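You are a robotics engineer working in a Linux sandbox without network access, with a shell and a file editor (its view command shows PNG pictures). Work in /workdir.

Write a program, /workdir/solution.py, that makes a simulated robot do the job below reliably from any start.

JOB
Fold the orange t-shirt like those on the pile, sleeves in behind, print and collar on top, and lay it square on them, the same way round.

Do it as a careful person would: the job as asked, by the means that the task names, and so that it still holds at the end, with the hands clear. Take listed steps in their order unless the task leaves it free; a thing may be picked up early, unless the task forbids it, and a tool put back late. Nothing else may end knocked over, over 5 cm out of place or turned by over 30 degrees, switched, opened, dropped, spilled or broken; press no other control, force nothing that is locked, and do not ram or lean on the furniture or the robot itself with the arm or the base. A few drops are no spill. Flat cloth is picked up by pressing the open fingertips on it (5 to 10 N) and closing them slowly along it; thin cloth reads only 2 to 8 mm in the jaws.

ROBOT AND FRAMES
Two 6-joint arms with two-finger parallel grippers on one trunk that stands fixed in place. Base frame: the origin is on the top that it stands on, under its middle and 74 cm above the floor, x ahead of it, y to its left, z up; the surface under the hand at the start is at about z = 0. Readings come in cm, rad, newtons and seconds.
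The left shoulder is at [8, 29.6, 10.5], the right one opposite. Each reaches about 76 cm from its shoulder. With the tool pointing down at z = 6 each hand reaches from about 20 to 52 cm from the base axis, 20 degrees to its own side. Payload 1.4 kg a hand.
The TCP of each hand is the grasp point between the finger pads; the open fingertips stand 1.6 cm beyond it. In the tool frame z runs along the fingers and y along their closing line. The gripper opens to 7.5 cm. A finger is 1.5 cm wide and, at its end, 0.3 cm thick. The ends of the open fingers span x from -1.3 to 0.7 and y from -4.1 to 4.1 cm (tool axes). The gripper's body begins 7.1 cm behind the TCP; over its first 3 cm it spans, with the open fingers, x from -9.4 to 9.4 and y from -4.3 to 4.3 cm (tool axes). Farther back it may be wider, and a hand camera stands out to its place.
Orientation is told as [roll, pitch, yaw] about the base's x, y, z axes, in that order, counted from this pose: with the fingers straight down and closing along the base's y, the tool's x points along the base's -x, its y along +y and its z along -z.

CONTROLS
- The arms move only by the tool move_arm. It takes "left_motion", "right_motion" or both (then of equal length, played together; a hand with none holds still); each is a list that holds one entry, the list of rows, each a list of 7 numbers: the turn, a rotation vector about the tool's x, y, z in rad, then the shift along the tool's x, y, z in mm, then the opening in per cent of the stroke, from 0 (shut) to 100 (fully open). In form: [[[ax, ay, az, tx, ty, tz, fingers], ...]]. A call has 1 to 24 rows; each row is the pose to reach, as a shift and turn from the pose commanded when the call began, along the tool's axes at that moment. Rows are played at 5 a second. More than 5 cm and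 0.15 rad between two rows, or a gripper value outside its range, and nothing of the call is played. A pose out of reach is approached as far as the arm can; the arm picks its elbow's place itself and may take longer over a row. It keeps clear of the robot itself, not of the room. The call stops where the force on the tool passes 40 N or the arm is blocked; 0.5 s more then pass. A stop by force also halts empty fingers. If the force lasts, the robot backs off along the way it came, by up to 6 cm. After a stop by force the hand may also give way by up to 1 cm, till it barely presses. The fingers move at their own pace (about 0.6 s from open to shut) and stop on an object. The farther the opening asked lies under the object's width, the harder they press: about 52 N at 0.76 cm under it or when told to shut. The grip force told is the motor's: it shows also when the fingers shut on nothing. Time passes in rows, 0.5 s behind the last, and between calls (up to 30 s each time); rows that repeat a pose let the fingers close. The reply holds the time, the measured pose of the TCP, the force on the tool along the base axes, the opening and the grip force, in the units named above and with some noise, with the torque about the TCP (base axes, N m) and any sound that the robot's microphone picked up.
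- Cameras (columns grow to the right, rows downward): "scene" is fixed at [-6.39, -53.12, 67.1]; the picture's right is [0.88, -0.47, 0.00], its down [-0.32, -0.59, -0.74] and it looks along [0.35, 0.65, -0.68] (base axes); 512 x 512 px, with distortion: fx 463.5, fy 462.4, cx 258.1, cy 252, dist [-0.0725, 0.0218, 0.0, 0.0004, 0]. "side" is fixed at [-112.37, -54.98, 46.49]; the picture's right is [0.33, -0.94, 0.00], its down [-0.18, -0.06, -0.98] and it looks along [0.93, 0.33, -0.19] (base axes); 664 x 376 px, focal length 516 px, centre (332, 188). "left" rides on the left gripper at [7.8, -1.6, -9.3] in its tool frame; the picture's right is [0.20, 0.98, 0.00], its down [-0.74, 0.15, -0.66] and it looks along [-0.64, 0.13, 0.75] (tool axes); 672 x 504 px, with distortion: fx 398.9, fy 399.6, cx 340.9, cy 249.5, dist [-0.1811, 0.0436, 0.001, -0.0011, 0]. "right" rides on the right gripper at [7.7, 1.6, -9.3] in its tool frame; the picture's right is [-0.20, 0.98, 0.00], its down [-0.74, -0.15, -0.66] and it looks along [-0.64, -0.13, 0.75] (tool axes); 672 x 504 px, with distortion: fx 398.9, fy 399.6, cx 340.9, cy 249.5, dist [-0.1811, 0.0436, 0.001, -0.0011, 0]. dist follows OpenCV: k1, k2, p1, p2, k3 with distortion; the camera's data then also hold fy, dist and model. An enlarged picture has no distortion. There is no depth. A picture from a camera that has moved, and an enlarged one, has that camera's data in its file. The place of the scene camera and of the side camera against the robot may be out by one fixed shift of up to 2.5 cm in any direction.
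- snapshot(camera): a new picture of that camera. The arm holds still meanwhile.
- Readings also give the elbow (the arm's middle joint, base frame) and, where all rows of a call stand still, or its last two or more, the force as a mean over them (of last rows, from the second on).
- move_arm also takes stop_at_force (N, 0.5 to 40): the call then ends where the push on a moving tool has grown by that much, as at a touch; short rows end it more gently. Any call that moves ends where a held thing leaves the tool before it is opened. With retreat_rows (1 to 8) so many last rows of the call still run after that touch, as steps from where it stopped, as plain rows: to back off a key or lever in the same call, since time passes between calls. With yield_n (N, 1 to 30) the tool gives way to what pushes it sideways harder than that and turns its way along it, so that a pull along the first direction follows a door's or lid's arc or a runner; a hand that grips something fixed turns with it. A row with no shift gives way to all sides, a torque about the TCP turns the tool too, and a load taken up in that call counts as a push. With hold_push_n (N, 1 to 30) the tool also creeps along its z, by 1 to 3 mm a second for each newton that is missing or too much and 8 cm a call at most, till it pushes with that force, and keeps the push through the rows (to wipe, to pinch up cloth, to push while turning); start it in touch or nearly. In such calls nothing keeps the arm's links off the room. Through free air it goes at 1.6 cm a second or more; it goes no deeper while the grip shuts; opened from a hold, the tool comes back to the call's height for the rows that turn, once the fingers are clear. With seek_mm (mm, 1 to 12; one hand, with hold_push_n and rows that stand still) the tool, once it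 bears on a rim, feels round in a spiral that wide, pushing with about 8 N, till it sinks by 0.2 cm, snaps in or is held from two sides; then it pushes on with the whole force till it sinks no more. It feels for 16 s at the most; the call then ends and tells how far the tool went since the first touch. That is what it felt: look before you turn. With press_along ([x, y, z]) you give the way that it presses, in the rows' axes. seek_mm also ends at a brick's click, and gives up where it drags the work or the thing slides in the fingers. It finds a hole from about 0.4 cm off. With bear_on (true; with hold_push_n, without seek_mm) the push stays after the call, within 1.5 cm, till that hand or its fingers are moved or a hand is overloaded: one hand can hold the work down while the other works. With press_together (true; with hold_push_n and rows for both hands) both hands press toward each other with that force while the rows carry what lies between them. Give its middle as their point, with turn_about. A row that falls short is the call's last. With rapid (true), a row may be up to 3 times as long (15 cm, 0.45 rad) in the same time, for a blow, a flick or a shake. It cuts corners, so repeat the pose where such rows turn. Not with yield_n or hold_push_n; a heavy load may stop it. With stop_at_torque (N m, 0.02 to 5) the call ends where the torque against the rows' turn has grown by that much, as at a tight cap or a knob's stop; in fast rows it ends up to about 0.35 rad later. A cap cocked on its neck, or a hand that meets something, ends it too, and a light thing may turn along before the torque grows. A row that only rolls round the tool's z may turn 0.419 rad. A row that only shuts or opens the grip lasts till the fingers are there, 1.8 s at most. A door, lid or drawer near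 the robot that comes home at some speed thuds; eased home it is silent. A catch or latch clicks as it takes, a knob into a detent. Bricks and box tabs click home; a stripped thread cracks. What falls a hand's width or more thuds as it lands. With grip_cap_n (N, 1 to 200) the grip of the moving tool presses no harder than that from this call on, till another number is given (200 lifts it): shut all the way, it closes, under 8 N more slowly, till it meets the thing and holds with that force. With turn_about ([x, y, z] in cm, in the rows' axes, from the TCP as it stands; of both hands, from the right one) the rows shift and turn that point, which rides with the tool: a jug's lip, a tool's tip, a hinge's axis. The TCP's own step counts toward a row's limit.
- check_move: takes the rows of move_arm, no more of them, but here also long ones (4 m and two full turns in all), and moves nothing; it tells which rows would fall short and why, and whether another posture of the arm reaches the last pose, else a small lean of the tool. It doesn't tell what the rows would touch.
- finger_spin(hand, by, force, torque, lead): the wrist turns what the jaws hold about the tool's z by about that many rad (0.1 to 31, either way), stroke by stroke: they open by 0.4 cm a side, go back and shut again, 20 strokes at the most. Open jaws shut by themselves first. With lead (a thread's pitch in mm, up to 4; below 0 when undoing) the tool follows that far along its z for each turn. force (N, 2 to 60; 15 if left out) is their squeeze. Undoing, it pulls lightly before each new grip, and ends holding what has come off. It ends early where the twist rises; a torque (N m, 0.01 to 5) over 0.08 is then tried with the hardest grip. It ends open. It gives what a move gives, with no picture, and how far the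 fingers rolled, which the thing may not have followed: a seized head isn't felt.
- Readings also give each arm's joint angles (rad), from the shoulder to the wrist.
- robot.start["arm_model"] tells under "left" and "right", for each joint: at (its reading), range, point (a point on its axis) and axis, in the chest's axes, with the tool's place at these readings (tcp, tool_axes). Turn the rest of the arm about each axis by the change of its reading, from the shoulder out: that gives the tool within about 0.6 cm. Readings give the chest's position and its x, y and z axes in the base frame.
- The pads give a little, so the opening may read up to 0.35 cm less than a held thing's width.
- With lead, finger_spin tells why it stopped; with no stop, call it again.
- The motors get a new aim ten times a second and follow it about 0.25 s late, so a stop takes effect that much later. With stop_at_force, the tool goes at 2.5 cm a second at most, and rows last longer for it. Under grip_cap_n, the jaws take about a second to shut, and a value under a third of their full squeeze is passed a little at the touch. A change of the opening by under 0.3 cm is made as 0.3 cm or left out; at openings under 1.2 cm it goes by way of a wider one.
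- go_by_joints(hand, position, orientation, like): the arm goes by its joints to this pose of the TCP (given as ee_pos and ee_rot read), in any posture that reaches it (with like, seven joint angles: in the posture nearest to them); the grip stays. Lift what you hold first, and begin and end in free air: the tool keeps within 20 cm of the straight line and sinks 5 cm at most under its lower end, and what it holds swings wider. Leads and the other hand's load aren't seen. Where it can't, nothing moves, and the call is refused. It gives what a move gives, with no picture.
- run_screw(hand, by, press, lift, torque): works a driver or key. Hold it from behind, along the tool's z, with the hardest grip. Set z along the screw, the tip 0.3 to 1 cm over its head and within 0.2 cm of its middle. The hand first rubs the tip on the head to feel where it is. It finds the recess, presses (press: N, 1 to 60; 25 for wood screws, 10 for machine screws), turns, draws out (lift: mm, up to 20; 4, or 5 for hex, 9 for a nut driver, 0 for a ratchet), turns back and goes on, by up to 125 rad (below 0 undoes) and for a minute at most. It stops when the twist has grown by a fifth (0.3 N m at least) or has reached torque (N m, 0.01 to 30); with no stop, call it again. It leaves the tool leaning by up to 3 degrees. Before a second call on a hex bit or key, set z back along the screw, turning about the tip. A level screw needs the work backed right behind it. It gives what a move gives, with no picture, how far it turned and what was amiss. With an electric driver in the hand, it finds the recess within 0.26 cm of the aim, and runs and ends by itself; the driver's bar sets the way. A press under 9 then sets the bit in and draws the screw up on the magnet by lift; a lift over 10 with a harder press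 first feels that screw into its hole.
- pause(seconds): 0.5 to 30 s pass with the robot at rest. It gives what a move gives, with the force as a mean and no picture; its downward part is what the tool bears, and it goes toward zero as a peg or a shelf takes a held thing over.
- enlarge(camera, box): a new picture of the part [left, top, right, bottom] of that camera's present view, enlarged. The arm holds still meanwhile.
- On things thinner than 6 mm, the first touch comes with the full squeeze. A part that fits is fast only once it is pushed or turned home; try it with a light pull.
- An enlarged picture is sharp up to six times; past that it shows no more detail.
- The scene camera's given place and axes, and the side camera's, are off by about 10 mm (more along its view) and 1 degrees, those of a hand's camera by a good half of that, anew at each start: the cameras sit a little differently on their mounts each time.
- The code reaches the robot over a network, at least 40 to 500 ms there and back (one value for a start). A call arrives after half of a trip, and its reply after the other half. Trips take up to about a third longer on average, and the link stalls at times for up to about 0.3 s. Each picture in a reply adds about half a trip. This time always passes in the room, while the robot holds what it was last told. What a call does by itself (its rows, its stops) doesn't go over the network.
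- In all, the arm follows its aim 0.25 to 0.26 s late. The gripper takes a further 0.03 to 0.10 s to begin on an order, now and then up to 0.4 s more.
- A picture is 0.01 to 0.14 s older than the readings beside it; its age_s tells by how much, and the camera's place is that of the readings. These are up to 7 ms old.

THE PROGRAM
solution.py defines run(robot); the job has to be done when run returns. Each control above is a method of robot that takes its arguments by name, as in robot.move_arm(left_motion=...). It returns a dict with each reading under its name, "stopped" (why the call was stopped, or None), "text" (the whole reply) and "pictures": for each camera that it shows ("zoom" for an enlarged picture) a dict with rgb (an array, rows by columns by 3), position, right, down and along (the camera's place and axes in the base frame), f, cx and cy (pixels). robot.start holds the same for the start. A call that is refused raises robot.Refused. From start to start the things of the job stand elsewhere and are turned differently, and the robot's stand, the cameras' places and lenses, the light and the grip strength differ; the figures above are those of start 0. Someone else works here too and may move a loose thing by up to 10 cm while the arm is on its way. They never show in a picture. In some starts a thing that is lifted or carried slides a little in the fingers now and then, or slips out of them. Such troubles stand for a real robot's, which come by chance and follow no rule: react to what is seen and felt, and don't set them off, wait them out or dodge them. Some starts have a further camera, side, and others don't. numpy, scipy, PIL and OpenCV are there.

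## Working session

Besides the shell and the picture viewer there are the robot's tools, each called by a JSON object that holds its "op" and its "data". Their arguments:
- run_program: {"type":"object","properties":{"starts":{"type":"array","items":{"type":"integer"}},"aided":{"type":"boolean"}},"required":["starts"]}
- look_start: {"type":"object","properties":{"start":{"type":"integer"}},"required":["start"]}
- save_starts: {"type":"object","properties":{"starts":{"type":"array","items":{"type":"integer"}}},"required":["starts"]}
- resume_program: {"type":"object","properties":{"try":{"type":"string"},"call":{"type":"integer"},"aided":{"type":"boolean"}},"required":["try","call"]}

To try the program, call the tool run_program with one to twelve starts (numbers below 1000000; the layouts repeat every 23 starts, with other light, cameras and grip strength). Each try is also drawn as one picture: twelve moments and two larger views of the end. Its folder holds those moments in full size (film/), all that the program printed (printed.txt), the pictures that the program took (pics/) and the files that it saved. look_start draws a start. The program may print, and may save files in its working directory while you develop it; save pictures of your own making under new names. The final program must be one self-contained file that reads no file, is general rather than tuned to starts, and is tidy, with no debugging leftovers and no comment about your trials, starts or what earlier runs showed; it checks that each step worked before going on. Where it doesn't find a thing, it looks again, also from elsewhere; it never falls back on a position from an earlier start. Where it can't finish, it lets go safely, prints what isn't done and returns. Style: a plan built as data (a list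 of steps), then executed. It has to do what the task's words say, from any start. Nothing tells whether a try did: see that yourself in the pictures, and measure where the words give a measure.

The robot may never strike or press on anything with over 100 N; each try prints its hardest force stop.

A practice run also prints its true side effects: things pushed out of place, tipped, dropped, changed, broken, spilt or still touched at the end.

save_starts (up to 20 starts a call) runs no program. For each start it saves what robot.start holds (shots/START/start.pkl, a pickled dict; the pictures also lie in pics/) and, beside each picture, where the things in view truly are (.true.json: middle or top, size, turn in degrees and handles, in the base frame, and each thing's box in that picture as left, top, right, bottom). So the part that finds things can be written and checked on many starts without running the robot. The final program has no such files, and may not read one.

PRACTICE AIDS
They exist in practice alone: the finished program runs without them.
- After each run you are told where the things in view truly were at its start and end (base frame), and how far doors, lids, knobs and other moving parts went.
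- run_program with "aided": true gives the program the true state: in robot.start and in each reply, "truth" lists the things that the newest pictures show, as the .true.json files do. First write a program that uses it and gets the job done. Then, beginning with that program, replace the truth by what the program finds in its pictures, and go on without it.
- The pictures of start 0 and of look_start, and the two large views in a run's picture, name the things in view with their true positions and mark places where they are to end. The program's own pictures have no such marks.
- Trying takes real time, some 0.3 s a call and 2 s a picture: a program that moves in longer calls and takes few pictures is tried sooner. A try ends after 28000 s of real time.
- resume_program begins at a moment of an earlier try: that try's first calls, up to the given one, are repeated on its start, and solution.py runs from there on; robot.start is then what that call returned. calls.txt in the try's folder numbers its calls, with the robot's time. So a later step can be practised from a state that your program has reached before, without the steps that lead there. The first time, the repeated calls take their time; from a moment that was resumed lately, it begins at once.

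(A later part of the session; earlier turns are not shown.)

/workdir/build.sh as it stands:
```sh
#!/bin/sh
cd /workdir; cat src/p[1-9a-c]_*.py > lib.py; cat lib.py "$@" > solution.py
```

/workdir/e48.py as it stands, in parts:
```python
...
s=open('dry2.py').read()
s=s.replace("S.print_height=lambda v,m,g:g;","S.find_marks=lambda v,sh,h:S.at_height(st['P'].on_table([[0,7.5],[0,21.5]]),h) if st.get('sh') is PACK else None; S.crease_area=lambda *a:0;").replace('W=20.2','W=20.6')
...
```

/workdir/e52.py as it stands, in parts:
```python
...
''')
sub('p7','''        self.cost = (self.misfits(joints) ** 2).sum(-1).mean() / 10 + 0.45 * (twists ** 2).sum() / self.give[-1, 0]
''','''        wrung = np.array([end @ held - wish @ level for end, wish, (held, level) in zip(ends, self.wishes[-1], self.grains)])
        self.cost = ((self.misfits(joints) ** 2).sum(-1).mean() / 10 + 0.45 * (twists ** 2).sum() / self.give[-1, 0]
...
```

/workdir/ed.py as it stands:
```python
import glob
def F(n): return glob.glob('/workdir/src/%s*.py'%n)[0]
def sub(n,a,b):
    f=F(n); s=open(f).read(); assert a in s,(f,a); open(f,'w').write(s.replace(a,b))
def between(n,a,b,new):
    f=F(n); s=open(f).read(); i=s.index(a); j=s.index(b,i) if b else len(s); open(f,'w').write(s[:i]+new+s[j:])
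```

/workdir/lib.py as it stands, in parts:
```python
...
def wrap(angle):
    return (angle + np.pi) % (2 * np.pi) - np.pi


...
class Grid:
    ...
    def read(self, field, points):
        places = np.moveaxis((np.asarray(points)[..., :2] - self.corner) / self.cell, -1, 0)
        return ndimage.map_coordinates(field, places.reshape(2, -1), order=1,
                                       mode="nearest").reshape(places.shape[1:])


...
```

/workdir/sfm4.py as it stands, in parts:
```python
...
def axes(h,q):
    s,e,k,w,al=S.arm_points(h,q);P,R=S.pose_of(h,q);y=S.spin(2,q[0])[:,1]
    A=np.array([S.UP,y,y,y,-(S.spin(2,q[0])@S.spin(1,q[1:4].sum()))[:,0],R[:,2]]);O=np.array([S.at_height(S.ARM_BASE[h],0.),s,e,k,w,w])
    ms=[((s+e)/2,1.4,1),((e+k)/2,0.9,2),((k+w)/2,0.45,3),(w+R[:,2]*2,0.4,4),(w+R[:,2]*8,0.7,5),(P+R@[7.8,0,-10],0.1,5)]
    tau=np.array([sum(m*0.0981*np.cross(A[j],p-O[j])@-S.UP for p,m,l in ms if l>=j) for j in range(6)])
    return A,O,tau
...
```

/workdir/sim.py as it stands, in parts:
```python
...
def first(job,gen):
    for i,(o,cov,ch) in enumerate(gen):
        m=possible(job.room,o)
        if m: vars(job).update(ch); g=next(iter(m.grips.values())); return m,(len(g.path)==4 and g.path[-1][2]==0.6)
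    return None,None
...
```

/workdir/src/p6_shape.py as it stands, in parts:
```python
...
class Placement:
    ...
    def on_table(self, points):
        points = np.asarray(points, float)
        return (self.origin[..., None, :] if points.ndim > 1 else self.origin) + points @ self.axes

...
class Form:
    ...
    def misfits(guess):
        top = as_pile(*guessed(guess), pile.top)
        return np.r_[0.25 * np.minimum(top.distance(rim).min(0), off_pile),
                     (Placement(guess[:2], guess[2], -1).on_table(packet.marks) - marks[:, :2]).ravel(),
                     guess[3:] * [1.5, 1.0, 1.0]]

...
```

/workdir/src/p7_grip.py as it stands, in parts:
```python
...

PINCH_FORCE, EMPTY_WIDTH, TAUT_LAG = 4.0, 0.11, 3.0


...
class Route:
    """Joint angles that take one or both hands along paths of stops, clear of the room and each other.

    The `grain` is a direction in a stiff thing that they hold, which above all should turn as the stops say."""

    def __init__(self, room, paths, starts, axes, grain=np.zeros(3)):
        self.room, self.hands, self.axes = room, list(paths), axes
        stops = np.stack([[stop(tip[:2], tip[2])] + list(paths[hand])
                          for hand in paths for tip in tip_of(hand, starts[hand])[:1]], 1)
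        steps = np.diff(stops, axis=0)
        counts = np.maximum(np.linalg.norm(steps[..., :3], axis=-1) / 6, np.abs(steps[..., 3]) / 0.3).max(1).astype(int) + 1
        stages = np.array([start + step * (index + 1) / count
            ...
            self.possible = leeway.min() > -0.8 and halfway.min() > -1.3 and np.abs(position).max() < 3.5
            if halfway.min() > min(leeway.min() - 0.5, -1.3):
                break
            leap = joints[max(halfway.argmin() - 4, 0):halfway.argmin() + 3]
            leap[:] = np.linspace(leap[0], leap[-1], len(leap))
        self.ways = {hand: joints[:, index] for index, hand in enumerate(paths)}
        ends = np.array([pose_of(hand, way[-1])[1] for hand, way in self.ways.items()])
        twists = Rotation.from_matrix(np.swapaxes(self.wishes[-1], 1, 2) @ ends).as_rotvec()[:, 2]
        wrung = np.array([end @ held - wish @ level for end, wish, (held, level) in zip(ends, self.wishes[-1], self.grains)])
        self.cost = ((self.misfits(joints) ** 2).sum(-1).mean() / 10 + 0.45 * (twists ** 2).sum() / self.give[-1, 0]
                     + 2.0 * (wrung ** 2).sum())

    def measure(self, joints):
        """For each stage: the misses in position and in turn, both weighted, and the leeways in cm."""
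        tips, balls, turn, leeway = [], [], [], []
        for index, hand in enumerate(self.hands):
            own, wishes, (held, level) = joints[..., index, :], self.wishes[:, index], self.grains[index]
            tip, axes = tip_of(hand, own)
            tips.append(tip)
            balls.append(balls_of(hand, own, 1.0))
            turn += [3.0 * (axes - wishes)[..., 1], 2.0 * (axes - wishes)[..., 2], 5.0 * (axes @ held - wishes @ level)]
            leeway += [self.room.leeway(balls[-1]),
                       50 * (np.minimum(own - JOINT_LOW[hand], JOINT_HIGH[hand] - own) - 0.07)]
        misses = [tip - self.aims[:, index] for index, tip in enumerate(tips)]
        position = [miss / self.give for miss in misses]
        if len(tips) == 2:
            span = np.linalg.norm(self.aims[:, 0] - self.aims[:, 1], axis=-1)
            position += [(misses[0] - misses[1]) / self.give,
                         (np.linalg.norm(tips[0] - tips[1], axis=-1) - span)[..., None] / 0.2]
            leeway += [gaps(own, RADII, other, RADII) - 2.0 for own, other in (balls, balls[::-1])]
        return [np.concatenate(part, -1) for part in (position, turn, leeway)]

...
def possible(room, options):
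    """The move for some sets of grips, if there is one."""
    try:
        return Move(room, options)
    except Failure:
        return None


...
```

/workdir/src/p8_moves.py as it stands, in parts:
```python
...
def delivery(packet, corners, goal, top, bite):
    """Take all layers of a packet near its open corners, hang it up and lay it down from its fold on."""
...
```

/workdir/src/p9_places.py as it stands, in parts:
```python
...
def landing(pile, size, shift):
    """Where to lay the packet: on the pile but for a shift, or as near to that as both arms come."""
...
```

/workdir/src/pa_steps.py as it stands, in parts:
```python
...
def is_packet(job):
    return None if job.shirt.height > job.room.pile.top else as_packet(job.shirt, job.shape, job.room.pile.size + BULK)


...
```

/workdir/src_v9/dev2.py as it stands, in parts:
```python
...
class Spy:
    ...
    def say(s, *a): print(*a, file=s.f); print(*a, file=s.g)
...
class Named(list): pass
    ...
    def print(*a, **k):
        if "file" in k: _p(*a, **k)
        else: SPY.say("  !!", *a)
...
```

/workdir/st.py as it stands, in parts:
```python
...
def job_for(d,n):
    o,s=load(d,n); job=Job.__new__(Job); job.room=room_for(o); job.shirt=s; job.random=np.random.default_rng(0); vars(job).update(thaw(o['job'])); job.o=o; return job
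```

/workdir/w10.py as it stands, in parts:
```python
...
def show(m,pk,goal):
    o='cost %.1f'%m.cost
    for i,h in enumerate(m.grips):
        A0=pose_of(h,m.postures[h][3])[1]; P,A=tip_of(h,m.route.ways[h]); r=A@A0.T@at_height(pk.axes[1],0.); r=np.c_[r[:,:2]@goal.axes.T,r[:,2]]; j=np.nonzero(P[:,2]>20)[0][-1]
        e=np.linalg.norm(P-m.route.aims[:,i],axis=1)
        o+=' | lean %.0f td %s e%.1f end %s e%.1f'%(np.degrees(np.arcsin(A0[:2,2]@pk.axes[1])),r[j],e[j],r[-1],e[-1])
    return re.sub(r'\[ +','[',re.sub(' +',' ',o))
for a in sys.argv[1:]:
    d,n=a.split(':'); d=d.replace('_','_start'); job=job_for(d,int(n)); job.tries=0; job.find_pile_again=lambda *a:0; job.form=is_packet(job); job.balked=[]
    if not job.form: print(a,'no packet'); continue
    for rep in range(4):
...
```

```bash
cd /workdir; cat src/dev2.py; cat src/x4.py src/x5.py; diff src_v9/p8_moves.py src/p8_moves.py
```

```text
# ---- development only
import os, pickle, time, traceback, re, sys
np.set_printoptions(precision=1, suppress=True, linewidth=200)
class Spy:
    def __init__(s, robot):
        s.r = robot; s.start = robot.start; s.Refused = robot.Refused; s.n = -1; s.t0 = time.time(); s.f = open("dev.txt", "w", buffering=1); s.g = open("brief.txt", "w", buffering=1); s.tag = ""
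        s.truth = None; s.piles = []; s.t = 0; s.keep("start", {}, robot.start); s.looks = 0; s.begin = s.t
    def keep(s, name, k, r):
        r2 = dict(r); r2["pictures"] = {c: {**p, "rgb": None} for c, p in (r.get("pictures") or {}).items()}
        for c, p in (r.get("pictures") or {}).items():
            if name in ("start", "snapshot", "enlarge"): r2["pictures"][c]["png"] = cv2.imencode(".png", np.ascontiguousarray(p["rgb"]), [cv2.IMWRITE_PNG_COMPRESSION, 1])[1]
        if "arms" in vars(s): r2["state"] = {n: dict(getattr(s.arms, n)) for n in ("command", "joints", "lead", "bias", "opening")}
        with open("log.pkl", "ab") as f: pickle.dump((name, k, r2, s.tag), f)
        s.n += 1; s.t = r.get("t", s.t)
        if name == "pause": s.pause_at = s.n
        T = r.get("truth") or []
        for t in T:
            if "neck" in t: s.truth = t
        if [t for t in T if "yaw" in t]: s.piles = [t for t in T if "yaw" in t]
    def say(s, *a): print(*a, file=s.f); print(*a, file=s.g)
    def __getattr__(s, name):
        def call(**k):
            r = getattr(s.r, name)(**k); s.keep(name, k, r)
            f = lambda v: "(%.1f,%.1f,%.1f)" % tuple(v)
            line = f"#{s.n} {s.tag} {name[:4]} real={time.time()-s.t0:.0f}"
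            if "t" in r: line += f" t={r['t']:.1f}"
            for h in HANDS:
                if h + "_motion" in k:
                    s.arms.reading = r; m = s.arms.measured(h)[0]; e = m - s.arms.pose(h)[0]
                    line += f" {h[0].upper()}{len(k[h+'_motion'][0])}{f(m)} e{f(e)} F{f(r[h+'_force'])} w{r[h+'_width']}"
            odd = [l for l in r["text"].split("\n") if "out of reach" in l or "sound" in l or "heard" in l]
            if odd or r["stopped"]: s.say(line, r["stopped"] or "", *odd)
            else: print(line, file=s.f)
            return r
        return call
def draw(shirt, name, marks=(), lines=(), text=""):
    g = Grid(shirt.centre, *((20, 0.1) if shirt.height > 1 else (36, 0.18))); acc = 0; ws = 1e-12; height = shirt.height + 0.5
    for v in shirt.views:
        w = (v.steepness(g) ** 6 * (v.from_above(v.clear, g, height) > 0.99))[..., None]; acc = acc + w * v.from_above(v.rgb, g, height); ws = ws + w
    im = np.ascontiguousarray((acc / ws)[::-1, ::-1, ::-1].astype(np.uint8)); n = len(im) - 1
    px = lambda p: (n - ((np.asarray(p)[..., :2] - g.corner) / g.cell)[..., ::-1]).round().astype(np.int32)
    for p in px(shirt.rim[::6]): cv2.circle(im, tuple(map(int, p)), 0, (0, 255, 255), -1)
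    for l in lines: cv2.polylines(im, [px(l)], True, (255, 255, 0), 1)
    for t, p in marks: cv2.circle(im, tuple(map(int, px(p))), 2, (255, 0, 0), -1); cv2.putText(im, t, tuple(map(int, px(p) + 3)), 0, 0.5, (255, 0, 0), 1 + t.isupper())
    cv2.putText(im, text, (3, n - 6), 0, 0.6, (0, 255, 0), 2)
    cv2.imwrite(name, im)
class Enough(Exception): pass
LIMIT, REAL, BASE, SNAP = 9999, 3000, None, True
KEEP = ("free_place", "last_held", "form", "shape", "width", "places", "packet", "untangled", "laid", "height", "balked", "hands", "side_on_top", "kept")
_run, _Job, _possible, _holds, _pinch, _release = run, Job, possible, holds, pinch, release
def picture(job, marks=(), text=""):
    r = SPY; t = r.truth; p = job.room.pile
    draw(job.shirt, "top%02d.png" % (r.looks - 1), list(marks) + (list(zip("hhssn", t["own_corners"] + [t["neck"]])) if t else []),
         [square_on(p, p.size).on_table(CORNERS * p.size)] + ([job.form.handles] if job.packet and len(job.form.handles) == 4 else []), text)
class Job(_Job):
    def __init__(s, robot):
        global JOB, BASE
        JOB = s; now = robot.start
        if isinstance(BASE, list):
            def off(b): o = pickle.load(open("/workdir/runs/%s/state%02d.pkl" % b, "rb"))["arms"]["command"]; return sum(np.linalg.norm(o[h][0] - now[h + "_ee_pos"]) for h in HANDS)
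            BASE = min(BASE, key=off); robot.say("BASE", BASE)
        if BASE: old = pickle.load(open("/workdir/runs/%s/state%02d.pkl" % BASE, "rb")); robot.start = old["start"]
        super().__init__(robot); robot.arms = s.arms
        if BASE:
            s.old = old; s.arms.reading = now; vars(s.arms).update(old["arms"]); s.eyes.mount_error = old["mount"]
            s.room.walls, s.room.edges = old["walls"]; s.room.pile = Pile(*old["pile"]); vars(s).update(thaw(old["job"]))
            if isinstance(s.packet, tuple): s.packet = None
    def explore(s):
        SPY.tag = "survey"
        if BASE:
            views = [View.__new__(View) for _ in s.old["views"]]
            for v, o in zip(views, s.old["views"]): vars(v).update(o)
            h = s.old["height"]; p = s.room.pile; SPY.looks = 1
            s.shirt = Outline(views, Grid(p.centre, 32, 0.25), None, h) if h > p.top else Outline(views, Grid((28, 0), 58, 0.25), p, h)
            return
        super().explore(); room = s.room
        SPY.say("SURVEY", [(round(np.degrees(bearing(n))), float(o)) for n, o in room.walls + room.edges], *["%s %.0f %s %d %d" % (h[1], c, p.origin, np.degrees(p.collar), p.sense) for c, p, h in {q[2]: q for q in s.places[::-1]}.values()])
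    def look(s, expected):
        r = SPY; r.tag = "look%d" % r.looks; super().look(expected); r.tag = "work"; t = r.truth; p = s.room.pile; o = s.shirt
        r.say("LOOK %d @%d t=%.0f real=%.0f cpu=%.0f area %.0f print %.0f views %d" % (r.looks, r.pause_at, r.t, time.time() - r.t0, time.process_time(), o.area, o.print_area, len(o.views)))
        if p is not getattr(s, "told", None):
            s.told = p; r.say("   pile", p.centre, "%.1f" % (np.degrees(p.collar) - 90), p.size, "%.1f" % p.top, "true", *[(q["centre"][:2], q["yaw"]) for q in r.piles])
        if not s.packet and s.height > 1 and t: r.say("   TRUE hem, sleeves", *s.shape.on_shirt(np.array(t["own_corners"])), "neck", s.shape.on_shirt(np.array(t["neck"])), "corners", *s.shape.on_shirt(np.array(t["corners"])), "top", t["top_z"])
        if s.packet and t and r.piles:
            q = r.piles[0]; ax = heading(np.radians(q["yaw"] + np.array([0, 90]))); L = lambda v: (np.array(v)[..., :2] - q["centre"][:2]) @ ax.T
            r.say("   TRUE corners", *L(t["corners"]), "neck", L(t["neck"]), "top", t["top_z"], "piles", *[(q["centre"][:2], q["yaw"]) for q in r.piles])
        start = dict(r.start); start["pictures"] = {c: {**q, "rgb": None} for c, q in start["pictures"].items()}
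        pickle.dump({"start": start, "arms": {n: getattr(s.arms, n) for n in ("command", "joints", "lead", "bias", "opening", "misread")}, "mount": s.eyes.mount_error, "walls": (s.room.walls, s.room.edges),
                     "pile": (p.centre, p.collar, p.size, p.top), "job": freeze({k: getattr(s, k) for k in KEEP}), "height": o.height, "truth": t, "piles": r.piles, "call": r.pause_at,
                     "views": [{k: x for k, x in vars(v).items() if k not in ("green", "warmth")} for v in o.views]}, open("state%02d.pkl" % r.looks, "wb"))
        pickle.dump(dict(mask=np.packbits(o.mask), pr=np.packbits(o.print), truth=t, piles=r.piles, shape=o.mask.shape), open("mask%02d.pkl" % r.looks, "wb"))
        r.looks += 1; picture(s)
    def attempt(s, proposals):
        if SPY.t - SPY.begin > LIMIT or time.time() - SPY.t0 > REAL: raise Enough()
        s.misses = 0; made = super().attempt(proposals)
        if not made: SPY.say("   NO MOVE after", s.misses)
        return made
def freeze(x):
    if isinstance(x, Placement): return ("P", x.origin, x.collar, x.sense)
    if isinstance(x, Form): return ("F", freeze(x.shape), x.size, x.handles, x.marks)
    if isinstance(x, dict): return {k: freeze(v) for k, v in x.items()}
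    return type(x)(freeze(v) for v in x) if isinstance(x, (list, tuple)) else x
def thaw(x):
    if isinstance(x, tuple) and isinstance(x[0], str) and x[0] in "PF": return (Placement if x[0] == "P" else Form)(*thaw(x[1:]))
    if isinstance(x, dict): return {k: thaw(v) for k, v in x.items()}
    return type(x)(thaw(v) for v in x) if isinstance(x, (list, tuple)) else x
class Named(list): pass
def named(f):
    def g(*a, **k):
        o = Named(f(*a, **k)); o.name = f.__name__ + "/" + sys._getframe(1).f_code.co_name
        o.info = " ".join("%s %d %d" % (x.origin, np.degrees(x.collar), x.sense) if isinstance(x, Placement) else str(x) for x in a if isinstance(x, (Placement, tuple, float))); return o
    return g
for _n in "lay_out side_fold half_fold drag delivery".split(): globals()[_n] = named(globals()[_n])
def possible(room, options):
    m = _possible(room, options)
    if not m or sys._getframe(1).f_code.co_name != "attempt": JOB.misses = getattr(JOB, "misses", 0) + 1; return m
    SPY.say("  >", options.name, options.info, "cost %.1f after %d" % (m.cost, JOB.misses), *[h[0].upper() + str(g.point) for h, g in m.grips.items()])
    if options.name[:3] != "lay": SPY.say("   turn/miss/lean", *["%.0f/%.0f/%.0f" % tuple(np.degrees([g.path[-1][3], Rotation.from_matrix(m.route.wishes[-1, i].T @ pose_of(h, m.route.ways[h][-1])[1]).as_rotvec()[2], np.arccos(-pose_of(h, m.postures[h][2])[1][2, 2])])) for i, (h, g) in enumerate(m.grips.items())])
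    picture(JOB, [(h[0].upper(), g.point) for h, g in m.grips.items()], options.name); JOB.doing = options.name
    return m
def holds(job, step):
    ok = _holds(job, step)
    if step.check is is_packet and job.shirt.height < 2:
        o = job.shirt; sh, size = o.rectangle(job.shape); m = find_marks(o.views, sh, 2.5)
        SPY.say("   packet", size, "fill %.2f beyond %.1f" % (o.area / size.prod(), (np.abs(sh.on_shirt(o.rim) - [0, size[1] / 2]) - size / 2).max()), *(() if m is None else (*sh.on_shirt(m), "crease %.1f" % crease_area(o.views, sh, size, m[1]))))
    if step.check is is_stacked and job.packet:
        SPY.say("   stack", *[np.round(x, 1) for x in vars(as_stacked).pop("info", ())])
        if ok: p = job.room.pile; SPY.say("   seen corners", *(job.form.handles - p.centre) @ p.axes.T, "marks", *(job.form.shape.on_table(job.form.marks) - p.centre) @ p.axes.T)
    if ok: f = job.form; SPY.say("   ok", step.check.__name__, f.shape.origin, "%.0f" % np.degrees(f.shape.collar), f.size); picture(job, text=step.check.__name__)
    return ok
_open_sides = open_sides
def open_sides(shirt):
    r = _open_sides(shirt); t = SPY.truth
    if r: SPY.say("   sides", *["%.2f n%.0f" % (sc, np.linalg.norm(side.on_shirt(np.array(t["neck"])) - [0, 45.5]) if t else 0) for sc, side in r])
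    return r
def snap(*cams):
    for c in cams:
        if SNAP: SPY.snapshot(camera=c)
def pinch(arms, move):
    _pinch(arms, move); SPY.say("   widths", *[arms.width(h) for h in move.grips])
    if JOB.doing[:4] in ("half", "deli") or JOB.packet: snap(*move.grips)
def release(arms, hands):
    if JOB.doing[:7] == "lay_out" and len(hands) == 2: SPY.say("   span %.1f" % np.linalg.norm(arms.pose("left")[0] - arms.pose("right")[0]))
    if JOB.doing[:4] in ("half", "deli"): snap(*hands)
    _release(arms, hands)
STEP, BACK = 0, True
def run(robot):
    global SPY, print
    if STEP:
        code = open("/workdir/src/pb_plan.py").read(); code = code[code.index("def execute"):code.index("def run")]
        exec(code.replace("    done = 0\n", "    done = steps_done(job, plan, STEP)\n").replace("yield done", "yield done\n        if not done and not BACK: raise Enough()"), globals())
    SPY = Spy(robot); _p = print
    def print(*a, **k):
        if "file" in k: _p(*a, **k)
        else: SPY.say("  !!", *a)
    try: _run(SPY)
    except Enough: SPY.say("ENOUGH")
    except Exception: SPY.say(traceback.format_exc())
REAL=4700

BASE = [("038_start101", 16), ("038_start113", 12), ("038_start106", 13), ("038_start95", 9)]
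STEP, BACK = 2, False
6c6
< BITE, SMOOTH_SLIDE = 2.8, 2.2
---
> BITE, SMOOTH_SLIDE, HALF_FOLD_HEIGHT = 2.8, 2.2, 8.0
50,52c50,52
< def folding(edge, inward, start, goal, land, splay=np.zeros(2)):
<     """The grip that folds cloth over: the part in the air hangs straight down, and the pinch ends as its mirror image."""
<     back, top = unit(start - goal), (np.linalg.norm(start - goal) + land) / 2
---
> def folding(edge, inward, start, goal, land, splay=np.zeros(2), highest=99.0):
>     """The grip that folds cloth over without pulling at the rest of it; the pinch ends as its mirror image."""
>     back, top = unit(start - goal), min(0.425 * (np.linalg.norm(start - goal) + land), highest)
55,56c55,56
<                                stop(start - 0.85 * top * back, 0.85 * top, 0.35 * turn, splay, 0.9, 16),
<                                stop(start - 1.15 * top * back, 0.85 * top, 0.65 * turn, splay + 0.2 * behind, 0.5, 12),
---
>                                stop(start - top * back, top, 0.35 * turn, splay, 0.9, 16),
>                                stop(goal + (top - land) * back, top, 0.65 * turn, splay + 0.2 * behind, 0.5, 12),
74c74
<     """Take a strip's shoulders and lay them on its hem."""
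---
>     """Take a strip's shoulders and lay them on its hem, by a way so low that the sleeves cannot swing out."""
80c80,81
<                        strip.on_table([held[0] + 0.5 * sign, length - held[1] - 3.4]), 2.0, -0.4 * sign * strip.axes[0])
---
>                        strip.on_table([held[0] + 0.5 * sign, length - held[1] - 2.5]), 2.0, -0.4 * sign * strip.axes[0],
>                        HALF_FOLD_HEIGHT)
111c112
<         hold = shape.on_table(handle[:2]), inward @ shape.axes, path, -inward @ goal.axes
---
>         hold = shape.on_table(handle[:2]), inward @ shape.axes, path, -(0.3 if height else 1.0) * inward @ goal.axes
116,122c117
< def hanging(point, slant):
<     """For a packet that hangs at a slant: how far it reaches under a grip, and the way in which it is laid down."""
<     way = np.array([-np.sin(slant), np.cos(slant)])
<     return point @ way + abs(way[0]) * (abs(point[0]) + 1.5), way
< 
< 
< def delivery(packet, corners, goal, slant, top, bite=4.5):
---
> def delivery(packet, corners, goal, top, bite):
127,128c122
<         held, splay = packet.on_shirt(corner) + (bite - 0.8) * inward, -0.4 * SIDE[hand]
<         (out, hang), (drop, way) = held, hanging(held, slant)
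---
>         (out, hang), splay = packet.on_shirt(corner) + (bite - 1.0) * inward, -0.4 * SIDE[hand]
130c124
<                 for share, z, lean, give in ((0.9, 0.4 * hang, 0, 1), (0.6, 0.85 * hang, 0.2, 2), (0.4, hang + 5, 0.3, 4))]
---
>                 for share, z, lean, give in ((0.9, 0.4 * hang, 0.1, 1), (0.6, 0.85 * hang, 0.3, 2), (0.4, hang + 5, 0.4, 4))]
133,139c127,132
<             halfway = Placement(middle, packet.collar + (turn - slant) / 2, packet.sense)
<             path.append(stop(halfway.on_table([out, 0]), top + hang + 4, (turn - slant) / 2, [splay, 0.3] @ halfway.axes, 6, 16))
<         path += [stop(goal.on_table(held - back * way), top + z, turn - share * slant,
<                       [splay - share * slant, 0.3 * share] @ goal.axes, give, speed)
<                  for back, z, share, give, speed in (
<                      (drop, drop + 3, 1.0, 2, 16), (drop - 2.5, drop - 1, 1.0, 0.6, 7), (0.45 * drop, 0.65 * drop, 0.6, 0.6, 10),
<                      (0.15 * drop, 0.35 * drop, 0.2, 0.6, 10), (0.0, 3.0, 0.0, 0.6, 8), (0.3, 1.2, 0.0, 0.6, 8))]
---
>             halfway = Placement(middle, packet.collar + turn / 2, packet.sense)
>             path.append(stop(halfway.on_table([out, 0]), top + hang + 5, turn / 2, [splay, 0.4] @ halfway.axes, 6, 16))
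>         path += [stop(goal.on_table([out, up]), top + z, turn, [splay, lean] @ goal.axes, give, speed)
>                  for up, z, lean, give, speed in (
>                      (1.0, hang + 4, 0.4, 2, 16), (2.5, hang - 1, 0.4, 0.6, 7), (0.55 * hang, 0.65 * hang, 0.4, 0.6, 10),
>                      (0.9 * hang, 0.35 * hang, 0.4, 0.6, 10), (hang + 1.0, 3.0, 0.3, 0.5, 8), (hang + 0.8, 1.2, 0.2, 0.5, 8))]
140a134
>         grips[hand].grain = at_height(packet.axes[1], 0.0)
```

```bash
cd /workdir; export OMP_NUM_THREADS=1; cat > e53.py <<'EOF'
from ed import *
sub('p7','''    The `grain` is a direction in a stiff thing that they hold, which above all should turn as the stops say."""''',
'''    The `grain` is a level direction in what they hold, which should not come to point lower than the stops say."""''')
sub('p7','''        wrung = np.array([end @ held - wish @ level for end, wish, (held, level) in zip(ends, self.wishes[-1], self.grains)])
        self.cost = ((self.misfits(joints) ** 2).sum(-1).mean() / 10 + 0.45 * (twists ** 2).sum() / self.give[-1, 0]
                     + 2.0 * (wrung ** 2).sum())
''','''        self.cost = (self.misfits(joints) ** 2).sum(-1).mean() / 10 + 0.45 * (twists ** 2).sum() / self.give[-1, 0]
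''')
sub('p7','''            turn += [3.0 * (axes - wishes)[..., 1], 2.0 * (axes - wishes)[..., 2], 5.0 * (axes @ held - wishes @ level)]
''','''            turn += [3.0 * (axes - wishes)[..., 1], 2.0 * (axes - wishes)[..., 2], GRAIN * (axes @ held - wishes @ level)[..., 2:]]
''')
sub('p7','PINCH_FORCE, EMPTY_WIDTH, TAUT_LAG = 4.0, 0.11, 3.0','PINCH_FORCE, EMPTY_WIDTH, TAUT_LAG = 4.0, 0.11, 3.0\nGRAIN = 5.0')
EOF
cp -r src src_v10; python e53.py; ./build.sh
cat > w11.py <<'EOF'
from st import *
import sys,time,lib
exec(open('w10.py').read().split('for a in sys.argv')[0])
for a in sys.argv[1:]:
    d,n=a.split(':'); d=d.replace('_','_start'); job=job_for(d,int(n)); job.form=f=is_packet(job); p=job.room.pile
    if not f: print(a,'no packet'); continue
    g=landing(p,f.size,np.zeros(2))
    print(a,'L%d'%(int(d.split('start')[1])%23),'pile',p.centre,'%.0f'%np.degrees(p.collar),'packet',f.shape.origin,'%.0f'%np.degrees(wrap(f.shape.collar)),'landing',p.axes@(g.on_table([0,f.size[1]/2])-p.centre),'%.0f'%np.degrees(wrap(g.collar-p.collar)))
    for G in (0,5):
        lib.GRAIN=G; t=time.time(); m=possible(job.room,delivery(f.shape,f.handles,g,p.top,4.8))
        print('   ',G,show(m,f.shape,g) if m else 'none','%.1fs'%(time.time()-t),flush=True)
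EOF
timeout 300 python w11.py 042_415:10 042_416:16 042_418:16 043_472:12 043_481:9 043_482:41 043_466:9; for r in 042_start415 042_start416 042_start418 043_start472 043_start481; do echo $r; grep -E "^LOOK|> (deli|drag)" runs/$r/brief.txt | grep -B1 -E "deli|drag/here" | cut -c1-150| tail -8; done
```

```text
042_415:10 L1 pile [-19.3 -19.8] -17 packet [36.6  6.7] 15 landing [-0.6  1.9] -9
    0 none 0.0s
    5 none 0.0s
042_416:16 L2 pile [ 22.8 -52.4] -19 packet [33.3 -1.4] -40 landing [-2.3 -1.8] 13
    0 cost 2.5 | lean 36 td [-0.6 -0.3 0.7] e0.5 end [-0.4 0.9 0.2] e0.4 | lean -1 td [-0.1 0.9 0.3] e0.3 end [-0.1 0.9 0.4] e0.3 0.4s
    5 cost 2.6 | lean 36 td [-0.6 -0.3 0.7] e0.6 end [-0.4 0.9 0.2] e0.4 | lean -1 td [-0. 0.9 0.3] e0.4 end [-0.1 1. 0.3] e0.3 0.4s
042_418:16 L4 pile [ 28.9 -49.8] 2 packet [33.1 -1.2] -37 landing [-0.7 -0.3] 3
    0 cost 2.1 | lean 36 td [-0.7 -0. 0.7] e0.3 end [-0.2 1. 0. ] e0.3 | lean -1 td [-0.1 0.9 0.5] e0.2 end [-0.1 0.9 0.4] e0.2 0.5s
    5 cost 2.3 | lean 36 td [-0.7 -0. 0.7] e0.3 end [-0.2 1. 0.1] e0.3 | lean -1 td [-0.1 0.9 0.4] e0.2 end [-0.1 1. 0.3] e0.2 0.3s
043_472:12 L12 pile [-19.1 -15.4] -34 packet [33.5  2.3] 5 landing [2.7 3.3] 3
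    0 none 0.0s
    5 none 0.0s
043_481:9 L21 pile [-15.3 -16.7] -34 packet [37.2  5.8] 5 landing [1.6 1.1] 3
    0 none 0.0s
    5 none 0.0s
043_482:41 L22 pile [ 37.9 -35.3] 45 packet [33.6 -7. ] -7 landing [-0.  0.] 0
    0 cost 2.0 | lean 36 td [-0.8 0.2 -0.6] e2.3 end [-0.3 0.8 -0.5] e0.0 | lean 3 td [-0.1 0.9 0.5] e0.1 end [-0.1 0.9 0.4] e0.0 0.4s
    5 cost 2.5 | lean 36 td [-1. 0.3 0.2] e2.6 end [-0.4 0.9 0.1] e0.0 | lean 3 td [-0.1 0.9 0.4] e0.2 end [-0.1 0.9 0.3] e0.0 0.4s
043_466:9 L6 pile [ 52.9 -36.6] 72 packet [35.4 -3.4] -18 landing [-2.1  2.1] -16
    0 cost 2.6 | lean 28 td [-0.6 0.8 -0.1] e0.3 end [-0.2 0.9 -0.3] e0.1 | lean 10 td [-0.2 0.8 0.6] e0.2 end [-0.1 0.9 0.4] e0.1 0.4s
    5 cost 2.7 | lean 28 td [-0.5 0.8 0.3] e0.3 end [-0.3 0.9 0.1] e0.1 | lean 10 td [-0.1 0.9 0.4] e0.3 end [-0. 0.9 0.4] e0.1 0.4s
042_start415
LOOK 8 @230 t=327 real=1263 cpu=39 area 933 print 1 views 4
  > drag/here_or_elsewhere [40.7 38.3] -122 1 [57.6  8.8] -171 1 cost 0.1 after 10 L[45.1 30.7] R[26.8 -0.6]
--
LOOK 10 @260 t=380 real=1481 cpu=49 area 514 print 59 views 2
  > drag/here_or_elsewhere [36.6  6.7] 14 -1 [30.5 15.1] -16 -1 cost 0.5 after 7 R[40.2 -2.6] L[34.9 17.1]
--
LOOK 12 @288 t=429 real=1606 cpu=61 area 473 print 48 views 2
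  > delivery/carry [30.3 15.5] -16 -1 [-27.9 -17.3] -18 -1 0.1499999999999999 4.0 3.8 cost 1.6 after 1 L[49.7 19.5] R[44.6  0.6]
042_start416
LOOK 14 @291 t=511 real=1920 cpu=51 area 962 print 0 views 2
  > drag/here_or_elsewhere [ 35.8 -23.7] 118 -1 [ 50.  -13.3] 143 -1 cost 0.2 after 10 R[ 42.3 -15.6] L[25.  16.6]
--
LOOK 16 @320 t=564 real=2143 cpu=60 area 466 print 55 views 2
  > delivery/carry [33.3 -1.4] 320 -1 [ 11.3 -45.8] -18 -1 0.0 4.0 3.8 cost 2.4 after 1 L[53.4 -5. ] R[ 40.8 -20.2]
LOOK 17 @343 t=597 real=2237 cpu=62 area 452 print 50 views 2
  > delivery/carry [33.5 -2.2] 322 -1 [ 11.3 -45.8] -18 -1 0.0 4.0 4.8 cost 2.5 after 1 L[53.  -6.1] R[ 42.7 -19.5]
042_start418
LOOK 14 @284 t=536 real=1862 cpu=47 area 912 print 0 views 2
  > drag/here_or_elsewhere [ 36.2 -24.1] 119 -1 [ 49.4 -13. ] 142 -1 cost 0.1 after 11 R[ 41.6 -16.4] L[24.6 16.1]
--
LOOK 16 @313 t=590 real=2096 cpu=54 area 465 print 69 views 2
  > delivery/carry [33.1 -1.2] 322 -1 [ 18.  -50.3] 2 -1 0.0 4.0 3.8 cost 1.7 after 1 L[53.4 -4.5] R[ 41.5 -19.5]
LOOK 17 @336 t=628 real=2204 cpu=57 area 455 print 67 views 2
  > delivery/carry [33.9 -1.7] 322 -1 [ 17.7 -50.5] 3 -1 0.0 4.0 4.8 cost 2.0 after 1 L[53.3 -5.3] R[ 42.5 -19.3]
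043_start472
LOOK 10 @229 t=475 real=1827 cpu=55 area 953 print 0 views 2
  > drag/here_or_elsewhere [57.4 -5.3] 143 -1 [53.2  5.4] 185 -1 cost 0.5 after 3 L[31.  26.9] R[19.5 11.1]
--
LOOK 12 @259 t=534 real=2146 cpu=59 area 501 print 51 views 2
  > drag/here_or_elsewhere [33.5  2.3] 364 -1 [30.1  9.5] 339 -1 cost 0.6 after 9 R[35.5 -7.1] L[34.1 11.5]
--
LOOK 14 @287 t=590 real=2296 cpu=69 area 468 print 47 views 2
  > delivery/carry [31.8  8. ] 341 -1 [-28.1 -13.4] -31 -1 0.0 4.0 4.5 cost 2.0 after 1 L[51.3 11.5] R[45.9 -6.3]
043_start481
LOOK 7 @192 t=319 real=1265 cpu=47 area 864 print 0 views 2
  > drag/here_or_elsewhere [30.  40.9] -107 1 [56.5  8.5] -172 1 cost 0.2 after 15 L[37.5 35. ] R[25.2 -0.3]
--
LOOK 9 @222 t=373 real=1584 cpu=55 area 452 print 47 views 2
  > drag/here_or_elsewhere [37.2  5.8] 5 -1 [32.1 11.2] -14 -1 cost 0.7 after 4 R[39.3 -3.4] L[37.9 15. ]
LOOK 10 @245 t=414 real=1751 cpu=59 area 439 print 58 views 2
  > delivery/carry [32.1 12. ] -20 -1 [-24.4 -11.2] -31 -1 -0.2 4.0 4.5 cost 1.6 after 1 L[51.7 14.2] R[45.7 -2. ]
```

```bash
cd /workdir; export OMP_NUM_THREADS=1; timeout 300 python w11.py 042_415:12 043_472:14 043_481:10; (timeout 280 python -u w10.py 042_415:10 043_481:9 042_416:16 > /tmp/a.txt &  timeout 280 python -u w10.py 043_472:12 042_418:16 043_463:12 043_469:10 043_474:11 043_477:14 043_478:9 > /tmp/b.txt; wait); cat /tmp/a.txt /tmp/b.txt
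```

```text
042_415:12 L1 pile [-19.6 -19.8] -16 packet [30.3 15.5] -17 landing [-0.6  2. ] -10
    0 cost 1.8 | lean 7 td [0. 0.5 -0.8] e0.6 end [0.3 0.9 -0.2] e0.1 | lean 9 td [0.1 0.8 -0.6] e0.3 end [-0.2 1. 0. ] e0.1 1.5s
    5 none 3.0s
043_472:14 L12 pile [-19.1 -15.2] -33 packet [31.8  8. ] -19 landing [2.8 2.8] 3
    0 cost 2.3 | lean 14 td [0.1 0.4 -0.9] e0.6 end [0.1 0.9 -0.3] e0.1 | lean 29 td [0.2 0.5 -0.8] e0.4 end [-0.1 0.9 -0.3] e0.1 0.5s
    5 none 3.0s
043_481:10 L21 pile [-15.3 -16.7] -34 packet [32.1 12. ] -20 landing [1.5 1. ] 3
    0 cost 1.9 | lean 14 td [0.1 0.6 -0.8] e0.2 end [0.3 0.9 -0.4] e0.1 | lean 13 td [0.2 0.8 -0.6] e0.2 end [-0.1 1. 0.1] e0.1 1.5s
    5 none 3.1s
042_415:10  slide inf [36.6  6.7] 15 [25.7 11.1] -22 49s
042_415:10  slide inf [25.7 11.1] -22 [25.7 11.5] -22 8s
042_415:10 [-0.6  1.9] -9 cost 2.8 | lean 3 td [-0.2 0.8 -0.5] e1.0 end [-0. 1. -0.] e0.1 | lean 12 td [-0.2 0.8 -0.5] e0.7 end [-0.2 1. 0. ] e0.1 1s
043_481:9  slide inf [37.2  5.8] 5 [26.8 -2.7] 20 56s
043_481:9  slide 15.0 [26.8 -2.7] 20 [23.2 -3.7] 24 56s
043_481:9  slide 13.6 [23.2 -3.7] 24 [18.4 -4.1] 26 62s
043_472:12  slide inf [33.5  2.3] 5 [29.5  8.9] -21 49s
043_472:12  slide inf [29.5  8.9] -21 [24.5 10.4] -30 45s
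043_472:12 [2.7 3.3] 3 cost 2.5 | lean 3 td [-0.1 0.8 -0.5] e1.1 end [-0.1 1. -0. ] e0.1 | lean 8 td [-0. 0.8 -0.5] e0.8 end [-0.2 1. 0. ] e0.1 1s
042_418:16 [-0.7 -0.3] 3 cost 2.3 | lean 36 td [-0.7 -0. 0.7] e0.3 end [-0.2 1. 0.1] e0.3 | lean -1 td [-0.1 0.9 0.4] e0.2 end [-0.1 1. 0.3] e0.2 1s
043_463:12  slide inf [36.5  3.5] -25 [28.8 -2.8] 5 2s
043_463:12 [ 0. -0.] 0 cost 3.0 | lean 36 td [-0.9 0.3 0.2] e0.2 end [-0.3 0.9 0.1] e0.0 | lean 7 td [-0.1 0.9 0.4] e0.1 end [-0.1 0.9 0.3] e0.0 1s
043_469:10  slide inf [41.4 -9.5] 38 [31.7 -9. ] 15 2s
043_469:10 [-4.1  2.9] -23 cost 1.5 | lean 26 td [-0.3 0.9 0.3] e0.2 end [-0.2 1. 0.1] e0.1 | lean 10 td [-0.2 0.9 0.4] e0.2 end [-0.1 0.9 0.3] e0.1 1s
043_474:11  slide inf [34.6 -2.5] -18 [29.9 -5.4] 1 2s
043_474:11 [0. 0.] 0 cost 1.1 | lean 26 td [-0.6 0.7 0.4] e0.2 end [-0.1 1. 0.2] e0.1 | lean 3 td [-0.1 0.9 0.4] e0.2 end [-0.1 1. 0.3] e0.1 1s
043_477:14  slide inf [ 43.4 -12.9] 35 [ 32.5 -11.3] 16 1s
043_477:14 [-1.5  0.9] -9 cost 1.6 | lean 22 td [-0.3 0.9 0.3] e0.3 end [-0.2 1. 0.2] e0.1 | lean 14 td [-0.2 0.9 0.4] e0.2 end [-0.1 0.9 0.3] e0.1 1s
043_478:9  slide inf [39.7 -6.7] 31 [31.4 -8.2] 16 1s
043_478:9 [-1.5  1.9] -10 cost 2.7 | lean 20 td [-0.6 0.7 0.3] e0.2 end [-0.4 0.9 0.1] e0.0 | lean 12 td [-0.2 0.9 0.4] e0.1 end [-0.1 1. 0.3] e0.0 1s
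```

```bash
cd /workdir; export OMP_NUM_THREADS=1; cat > w12.py <<'EOF'
from st import *
import sys,time,lib
exec(open('w10.py').read().split('for a in sys.argv')[0])
R0=lib.Route
class R(R0):
    def __init__(s,room,paths,starts,*a):
        super().__init__(room,paths,starts,*a); j=np.stack(list(s.ways.values()),1); first=np.array([starts[h] for h in paths]); p,_,l=s.measure(j); h=s.measure(j-np.diff(j,axis=0,prepend=first[None])/2)[2]
        print('      pos %.1f@%d leeway %.1f@%d/%d half %.1f@%d of %d cost %.1f'%(np.abs(p).max(),np.abs(p).max(1).argmax(),l.min(),l.min(1).argmin(),l.min(0).argmin(),h.min(),h.min(1).argmin(),len(j),s.cost))
lib.Route=R
for a in sys.argv[1:]:
    d,n=a.split(':'); d=d.replace('_','_start'); job=job_for(d,int(n)); job.form=f=is_packet(job); p=job.room.pile
    g=landing(p,f.size,np.zeros(2)); print(a)
    for G in (0,2,5):
        lib.GRAIN=G; t=time.time(); m=possible(job.room,delivery(f.shape,f.handles,g,p.top,4.8))
        print('   ',G,show(m,f.shape,g) if m else 'none','%.1fs'%(time.time()-t),flush=True)
EOF
timeout 300 python w12.py 042_415:12 043_472:14 043_481:10; grep -n "PASSAGE\|ROUND_MAST" src/p*.py | head; grep -n "JOINT_LOW\|JOINT_HIGH" src/p1_body.py | head -5
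```

```text
042_415:12
      pos 1.1@15 leeway -0.0@19/38 half -0.7@15 of 26 cost 0.7
    0 cost 1.8 | lean 7 td [0. 0.5 -0.8] e0.6 end [0.3 0.9 -0.2] e0.1 | lean 9 td [0.1 0.8 -0.6] e0.3 end [-0.2 1. 0. ] e0.1 1.5s
      pos 8.3@13 leeway -6.9@15/33 half -6.8@13 of 26 cost 5.4
      pos 15.9@13 leeway -6.7@15/33 half -5.6@15 of 26 cost 6.9
    2 none 3.0s
      pos 9.7@11 leeway -4.7@14/33 half -4.8@15 of 26 cost 3.4
      pos 12.8@13 leeway -7.9@15/33 half -6.0@16 of 26 cost 5.9
    5 none 3.0s
043_472:14
      pos 1.1@15 leeway -0.1@19/38 half 0.0@15 of 26 cost 0.6
    0 cost 2.3 | lean 14 td [0.1 0.4 -0.9] e0.6 end [0.1 0.9 -0.3] e0.1 | lean 29 td [0.2 0.5 -0.8] e0.4 end [-0.1 0.9 -0.3] e0.1 0.6s
      pos 17.8@15 leeway -6.2@16/33 half -6.5@16 of 26 cost 7.2
      pos 16.7@13 leeway -6.4@15/33 half -6.0@15 of 26 cost 7.3
    2 none 2.9s
      pos 11.4@14 leeway -4.3@16/33 half -4.2@16 of 26 cost 5.9
      pos 11.8@13 leeway -1.6@14/33 half -1.6@14 of 26 cost 5.5
    5 none 3.0s
043_481:10
      pos 1.2@15 leeway 0.6@24/53 half 0.2@17 of 26 cost 0.7
    0 cost 1.9 | lean 14 td [0.1 0.6 -0.8] e0.2 end [0.3 0.9 -0.4] e0.1 | lean 13 td [0.2 0.8 -0.6] e0.2 end [-0.1 1. 0.1] e0.1 1.5s
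      pos 5.0@16 leeway -5.1@16/33 half -6.0@11 of 26 cost 4.1
      pos 11.7@13 leeway -6.3@15/33 half -5.9@15 of 26 cost 5.3
    2 none 3.0s
      pos 25.0@6 leeway -7.0@7/221 half -5.7@8 of 26 cost 17.6
      pos 11.3@11 leeway -5.8@14/33 half -5.2@14 of 26 cost 4.9
    5 none 3.1s
src/p1_body.py:54:PASSAGE = np.array([[3.0, 7.0], [-19.0, 19.0]])
src/p1_body.py:55:ROUND_MAST_JOINTS = np.array([-1.68, 0.35, 1.05, 1.35, -0.95, -1.55])
src/p7_grip.py:48:            joints[behind, index] = ROUND_MAST_JOINTS * [side, 1, 1, 1, side, side]
src/p8_moves.py:125:        for middle in (PASSAGE * [1, np.sign(goal.origin[1])] if goal.origin[0] < PASSAGE[1, 0]
22:JOINT_LOW = {"left": np.array([-3.019, -1.536, 0.5, -1.536, -1.45, -2.059]),
24:JOINT_HIGH = {"left": np.array([2.583, 2.059, 3.054, 1.536, 1.45, 2.059]),
121:    slack = np.minimum(joints - JOINT_LOW[hand], JOINT_HIGH[hand] - joints).min(-1)
```

```bash
cd /workdir; export OMP_NUM_THREADS=1; cat > e54.py <<'EOF'
from ed import *
sub('p7','''            turn += [3.0 * (axes - wishes)[..., 1], 2.0 * (axes - wishes)[..., 2], GRAIN * (axes @ held - wishes @ level)[..., 2:]]
''','''            dip = (axes @ held - wishes @ level)[..., 2:] * (self.give[:, :1] < 1.5)
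            turn += [3.0 * (axes - wishes)[..., 1], 2.0 * (axes - wishes)[..., 2], GRAIN * dip]
''')
EOF
python e54.py; ./build.sh; timeout 300 python w12.py 042_415:12 043_472:14 043_481:10; timeout 100 python w11.py 042_416:16 043_482:41 043_466:9
```

```text
042_415:12
      pos 1.1@15 leeway -0.0@19/38 half -0.7@15 of 26 cost 0.7
    0 cost 1.8 | lean 7 td [0. 0.5 -0.8] e0.6 end [0.3 0.9 -0.2] e0.1 | lean 9 td [0.1 0.8 -0.6] e0.3 end [-0.2 1. 0. ] e0.1 1.6s
      pos 1.1@15 leeway -0.0@19/38 half -0.7@15 of 26 cost 0.8
    2 cost 1.8 | lean 7 td [0. 0.6 -0.8] e0.6 end [0.2 1. -0.2] e0.1 | lean 9 td [0.1 0.8 -0.5] e0.4 end [-0.2 1. 0. ] e0.1 1.5s
      pos 1.6@19 leeway -0.5@19/37 half -0.9@15 of 26 cost 1.2
    5 cost 2.2 | lean 7 td [-0.2 0.8 -0.6] e1.0 end [-0.2 1. -0. ] e0.2 | lean 9 td [0. 0.8 -0.5] e0.7 end [-0.2 1. 0.1] e0.1 1.5s
043_472:14
      pos 1.1@15 leeway -0.1@19/38 half 0.0@15 of 26 cost 0.6
    0 cost 2.3 | lean 14 td [0.1 0.4 -0.9] e0.6 end [0.1 0.9 -0.3] e0.1 | lean 29 td [0.2 0.5 -0.8] e0.4 end [-0.1 0.9 -0.3] e0.1 0.5s
      pos 1.1@15 leeway -0.1@19/38 half 0.0@17 of 26 cost 0.8
    2 cost 2.5 | lean 14 td [0.1 0.4 -0.9] e0.7 end [0. 1. -0.3] e0.1 | lean 29 td [0.2 0.6 -0.8] e0.4 end [-0.1 0.9 -0.3] e0.1 0.5s
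      pos 1.6@19 leeway -0.5@19/37 half -0.3@20 of 26 cost 1.6
    5 cost 3.3 | lean 14 td [-0.2 0.7 -0.7] e1.0 end [-0.2 1. -0.2] e0.1 | lean 29 td [0.2 0.6 -0.8] e0.7 end [-0.1 0.9 -0.3] e0.1 0.5s
043_481:10
      pos 1.2@15 leeway 0.6@24/53 half 0.2@17 of 26 cost 0.7
    0 cost 1.9 | lean 14 td [0.1 0.6 -0.8] e0.2 end [0.3 0.9 -0.4] e0.1 | lean 13 td [0.2 0.8 -0.6] e0.2 end [-0.1 1. 0.1] e0.1 1.4s
      pos 1.2@15 leeway 0.4@24/53 half 0.0@17 of 26 cost 0.8
    2 cost 1.9 | lean 14 td [0.1 0.7 -0.7] e0.3 end [0.4 0.9 -0.2] e0.1 | lean 13 td [0.2 0.8 -0.6] e0.2 end [-0.1 1. -0. ] e0.1 1.5s
      pos 1.2@15 leeway 0.0@19/37 half -0.7@15 of 26 cost 1.2
    5 cost 2.4 | lean 14 td [-0. 0.7 -0.7] e0.5 end [0.3 0.9 -0.1] e0.2 | lean 13 td [0.4 0.8 -0.5] e0.4 end [-0.1 1. 0. ] e0.1 1.5s
042_416:16 L2 pile [ 22.8 -52.4] -19 packet [33.3 -1.4] -40 landing [-2.3 -1.8] 13
    0 cost 2.5 | lean 36 td [-0.6 -0.3 0.7] e0.5 end [-0.4 0.9 0.2] e0.4 | lean -1 td [-0.1 0.9 0.3] e0.3 end [-0.1 0.9 0.4] e0.3 0.4s
    5 cost 2.5 | lean 36 td [-0.6 -0.3 0.7] e0.6 end [-0.4 0.9 0.2] e0.4 | lean -1 td [-0.1 0.9 0.3] e0.3 end [-0.1 1. 0.3] e0.3 0.4s
043_482:41 L22 pile [ 37.9 -35.3] 45 packet [33.6 -7. ] -7 landing [-0.  0.] 0
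    0 cost 2.0 | lean 36 td [-0.8 0.2 -0.6] e2.3 end [-0.3 0.8 -0.5] e0.0 | lean 3 td [-0.1 0.9 0.5] e0.1 end [-0.1 0.9 0.4] e0.0 0.4s
    5 cost 2.4 | lean 36 td [-1. 0.3 -0.2] e2.7 end [-0.4 0.9 0.1] e0.0 | lean 3 td [-0.1 0.9 0.4] e0.2 end [-0.1 0.9 0.3] e0.0 0.4s
043_466:9 L6 pile [ 52.9 -36.6] 72 packet [35.4 -3.4] -18 landing [-2.1  2.1] -16
    0 cost 2.6 | lean 28 td [-0.6 0.8 -0.1] e0.3 end [-0.2 0.9 -0.3] e0.1 | lean 10 td [-0.2 0.8 0.6] e0.2 end [-0.1 0.9 0.4] e0.1 0.4s
    5 cost 2.6 | lean 28 td [-0.5 0.8 0.2] e0.3 end [-0.3 0.9 0.1] e0.1 | lean 10 td [-0.1 0.9 0.5] e0.3 end [-0. 0.9 0.4] e0.1 0.4s
```

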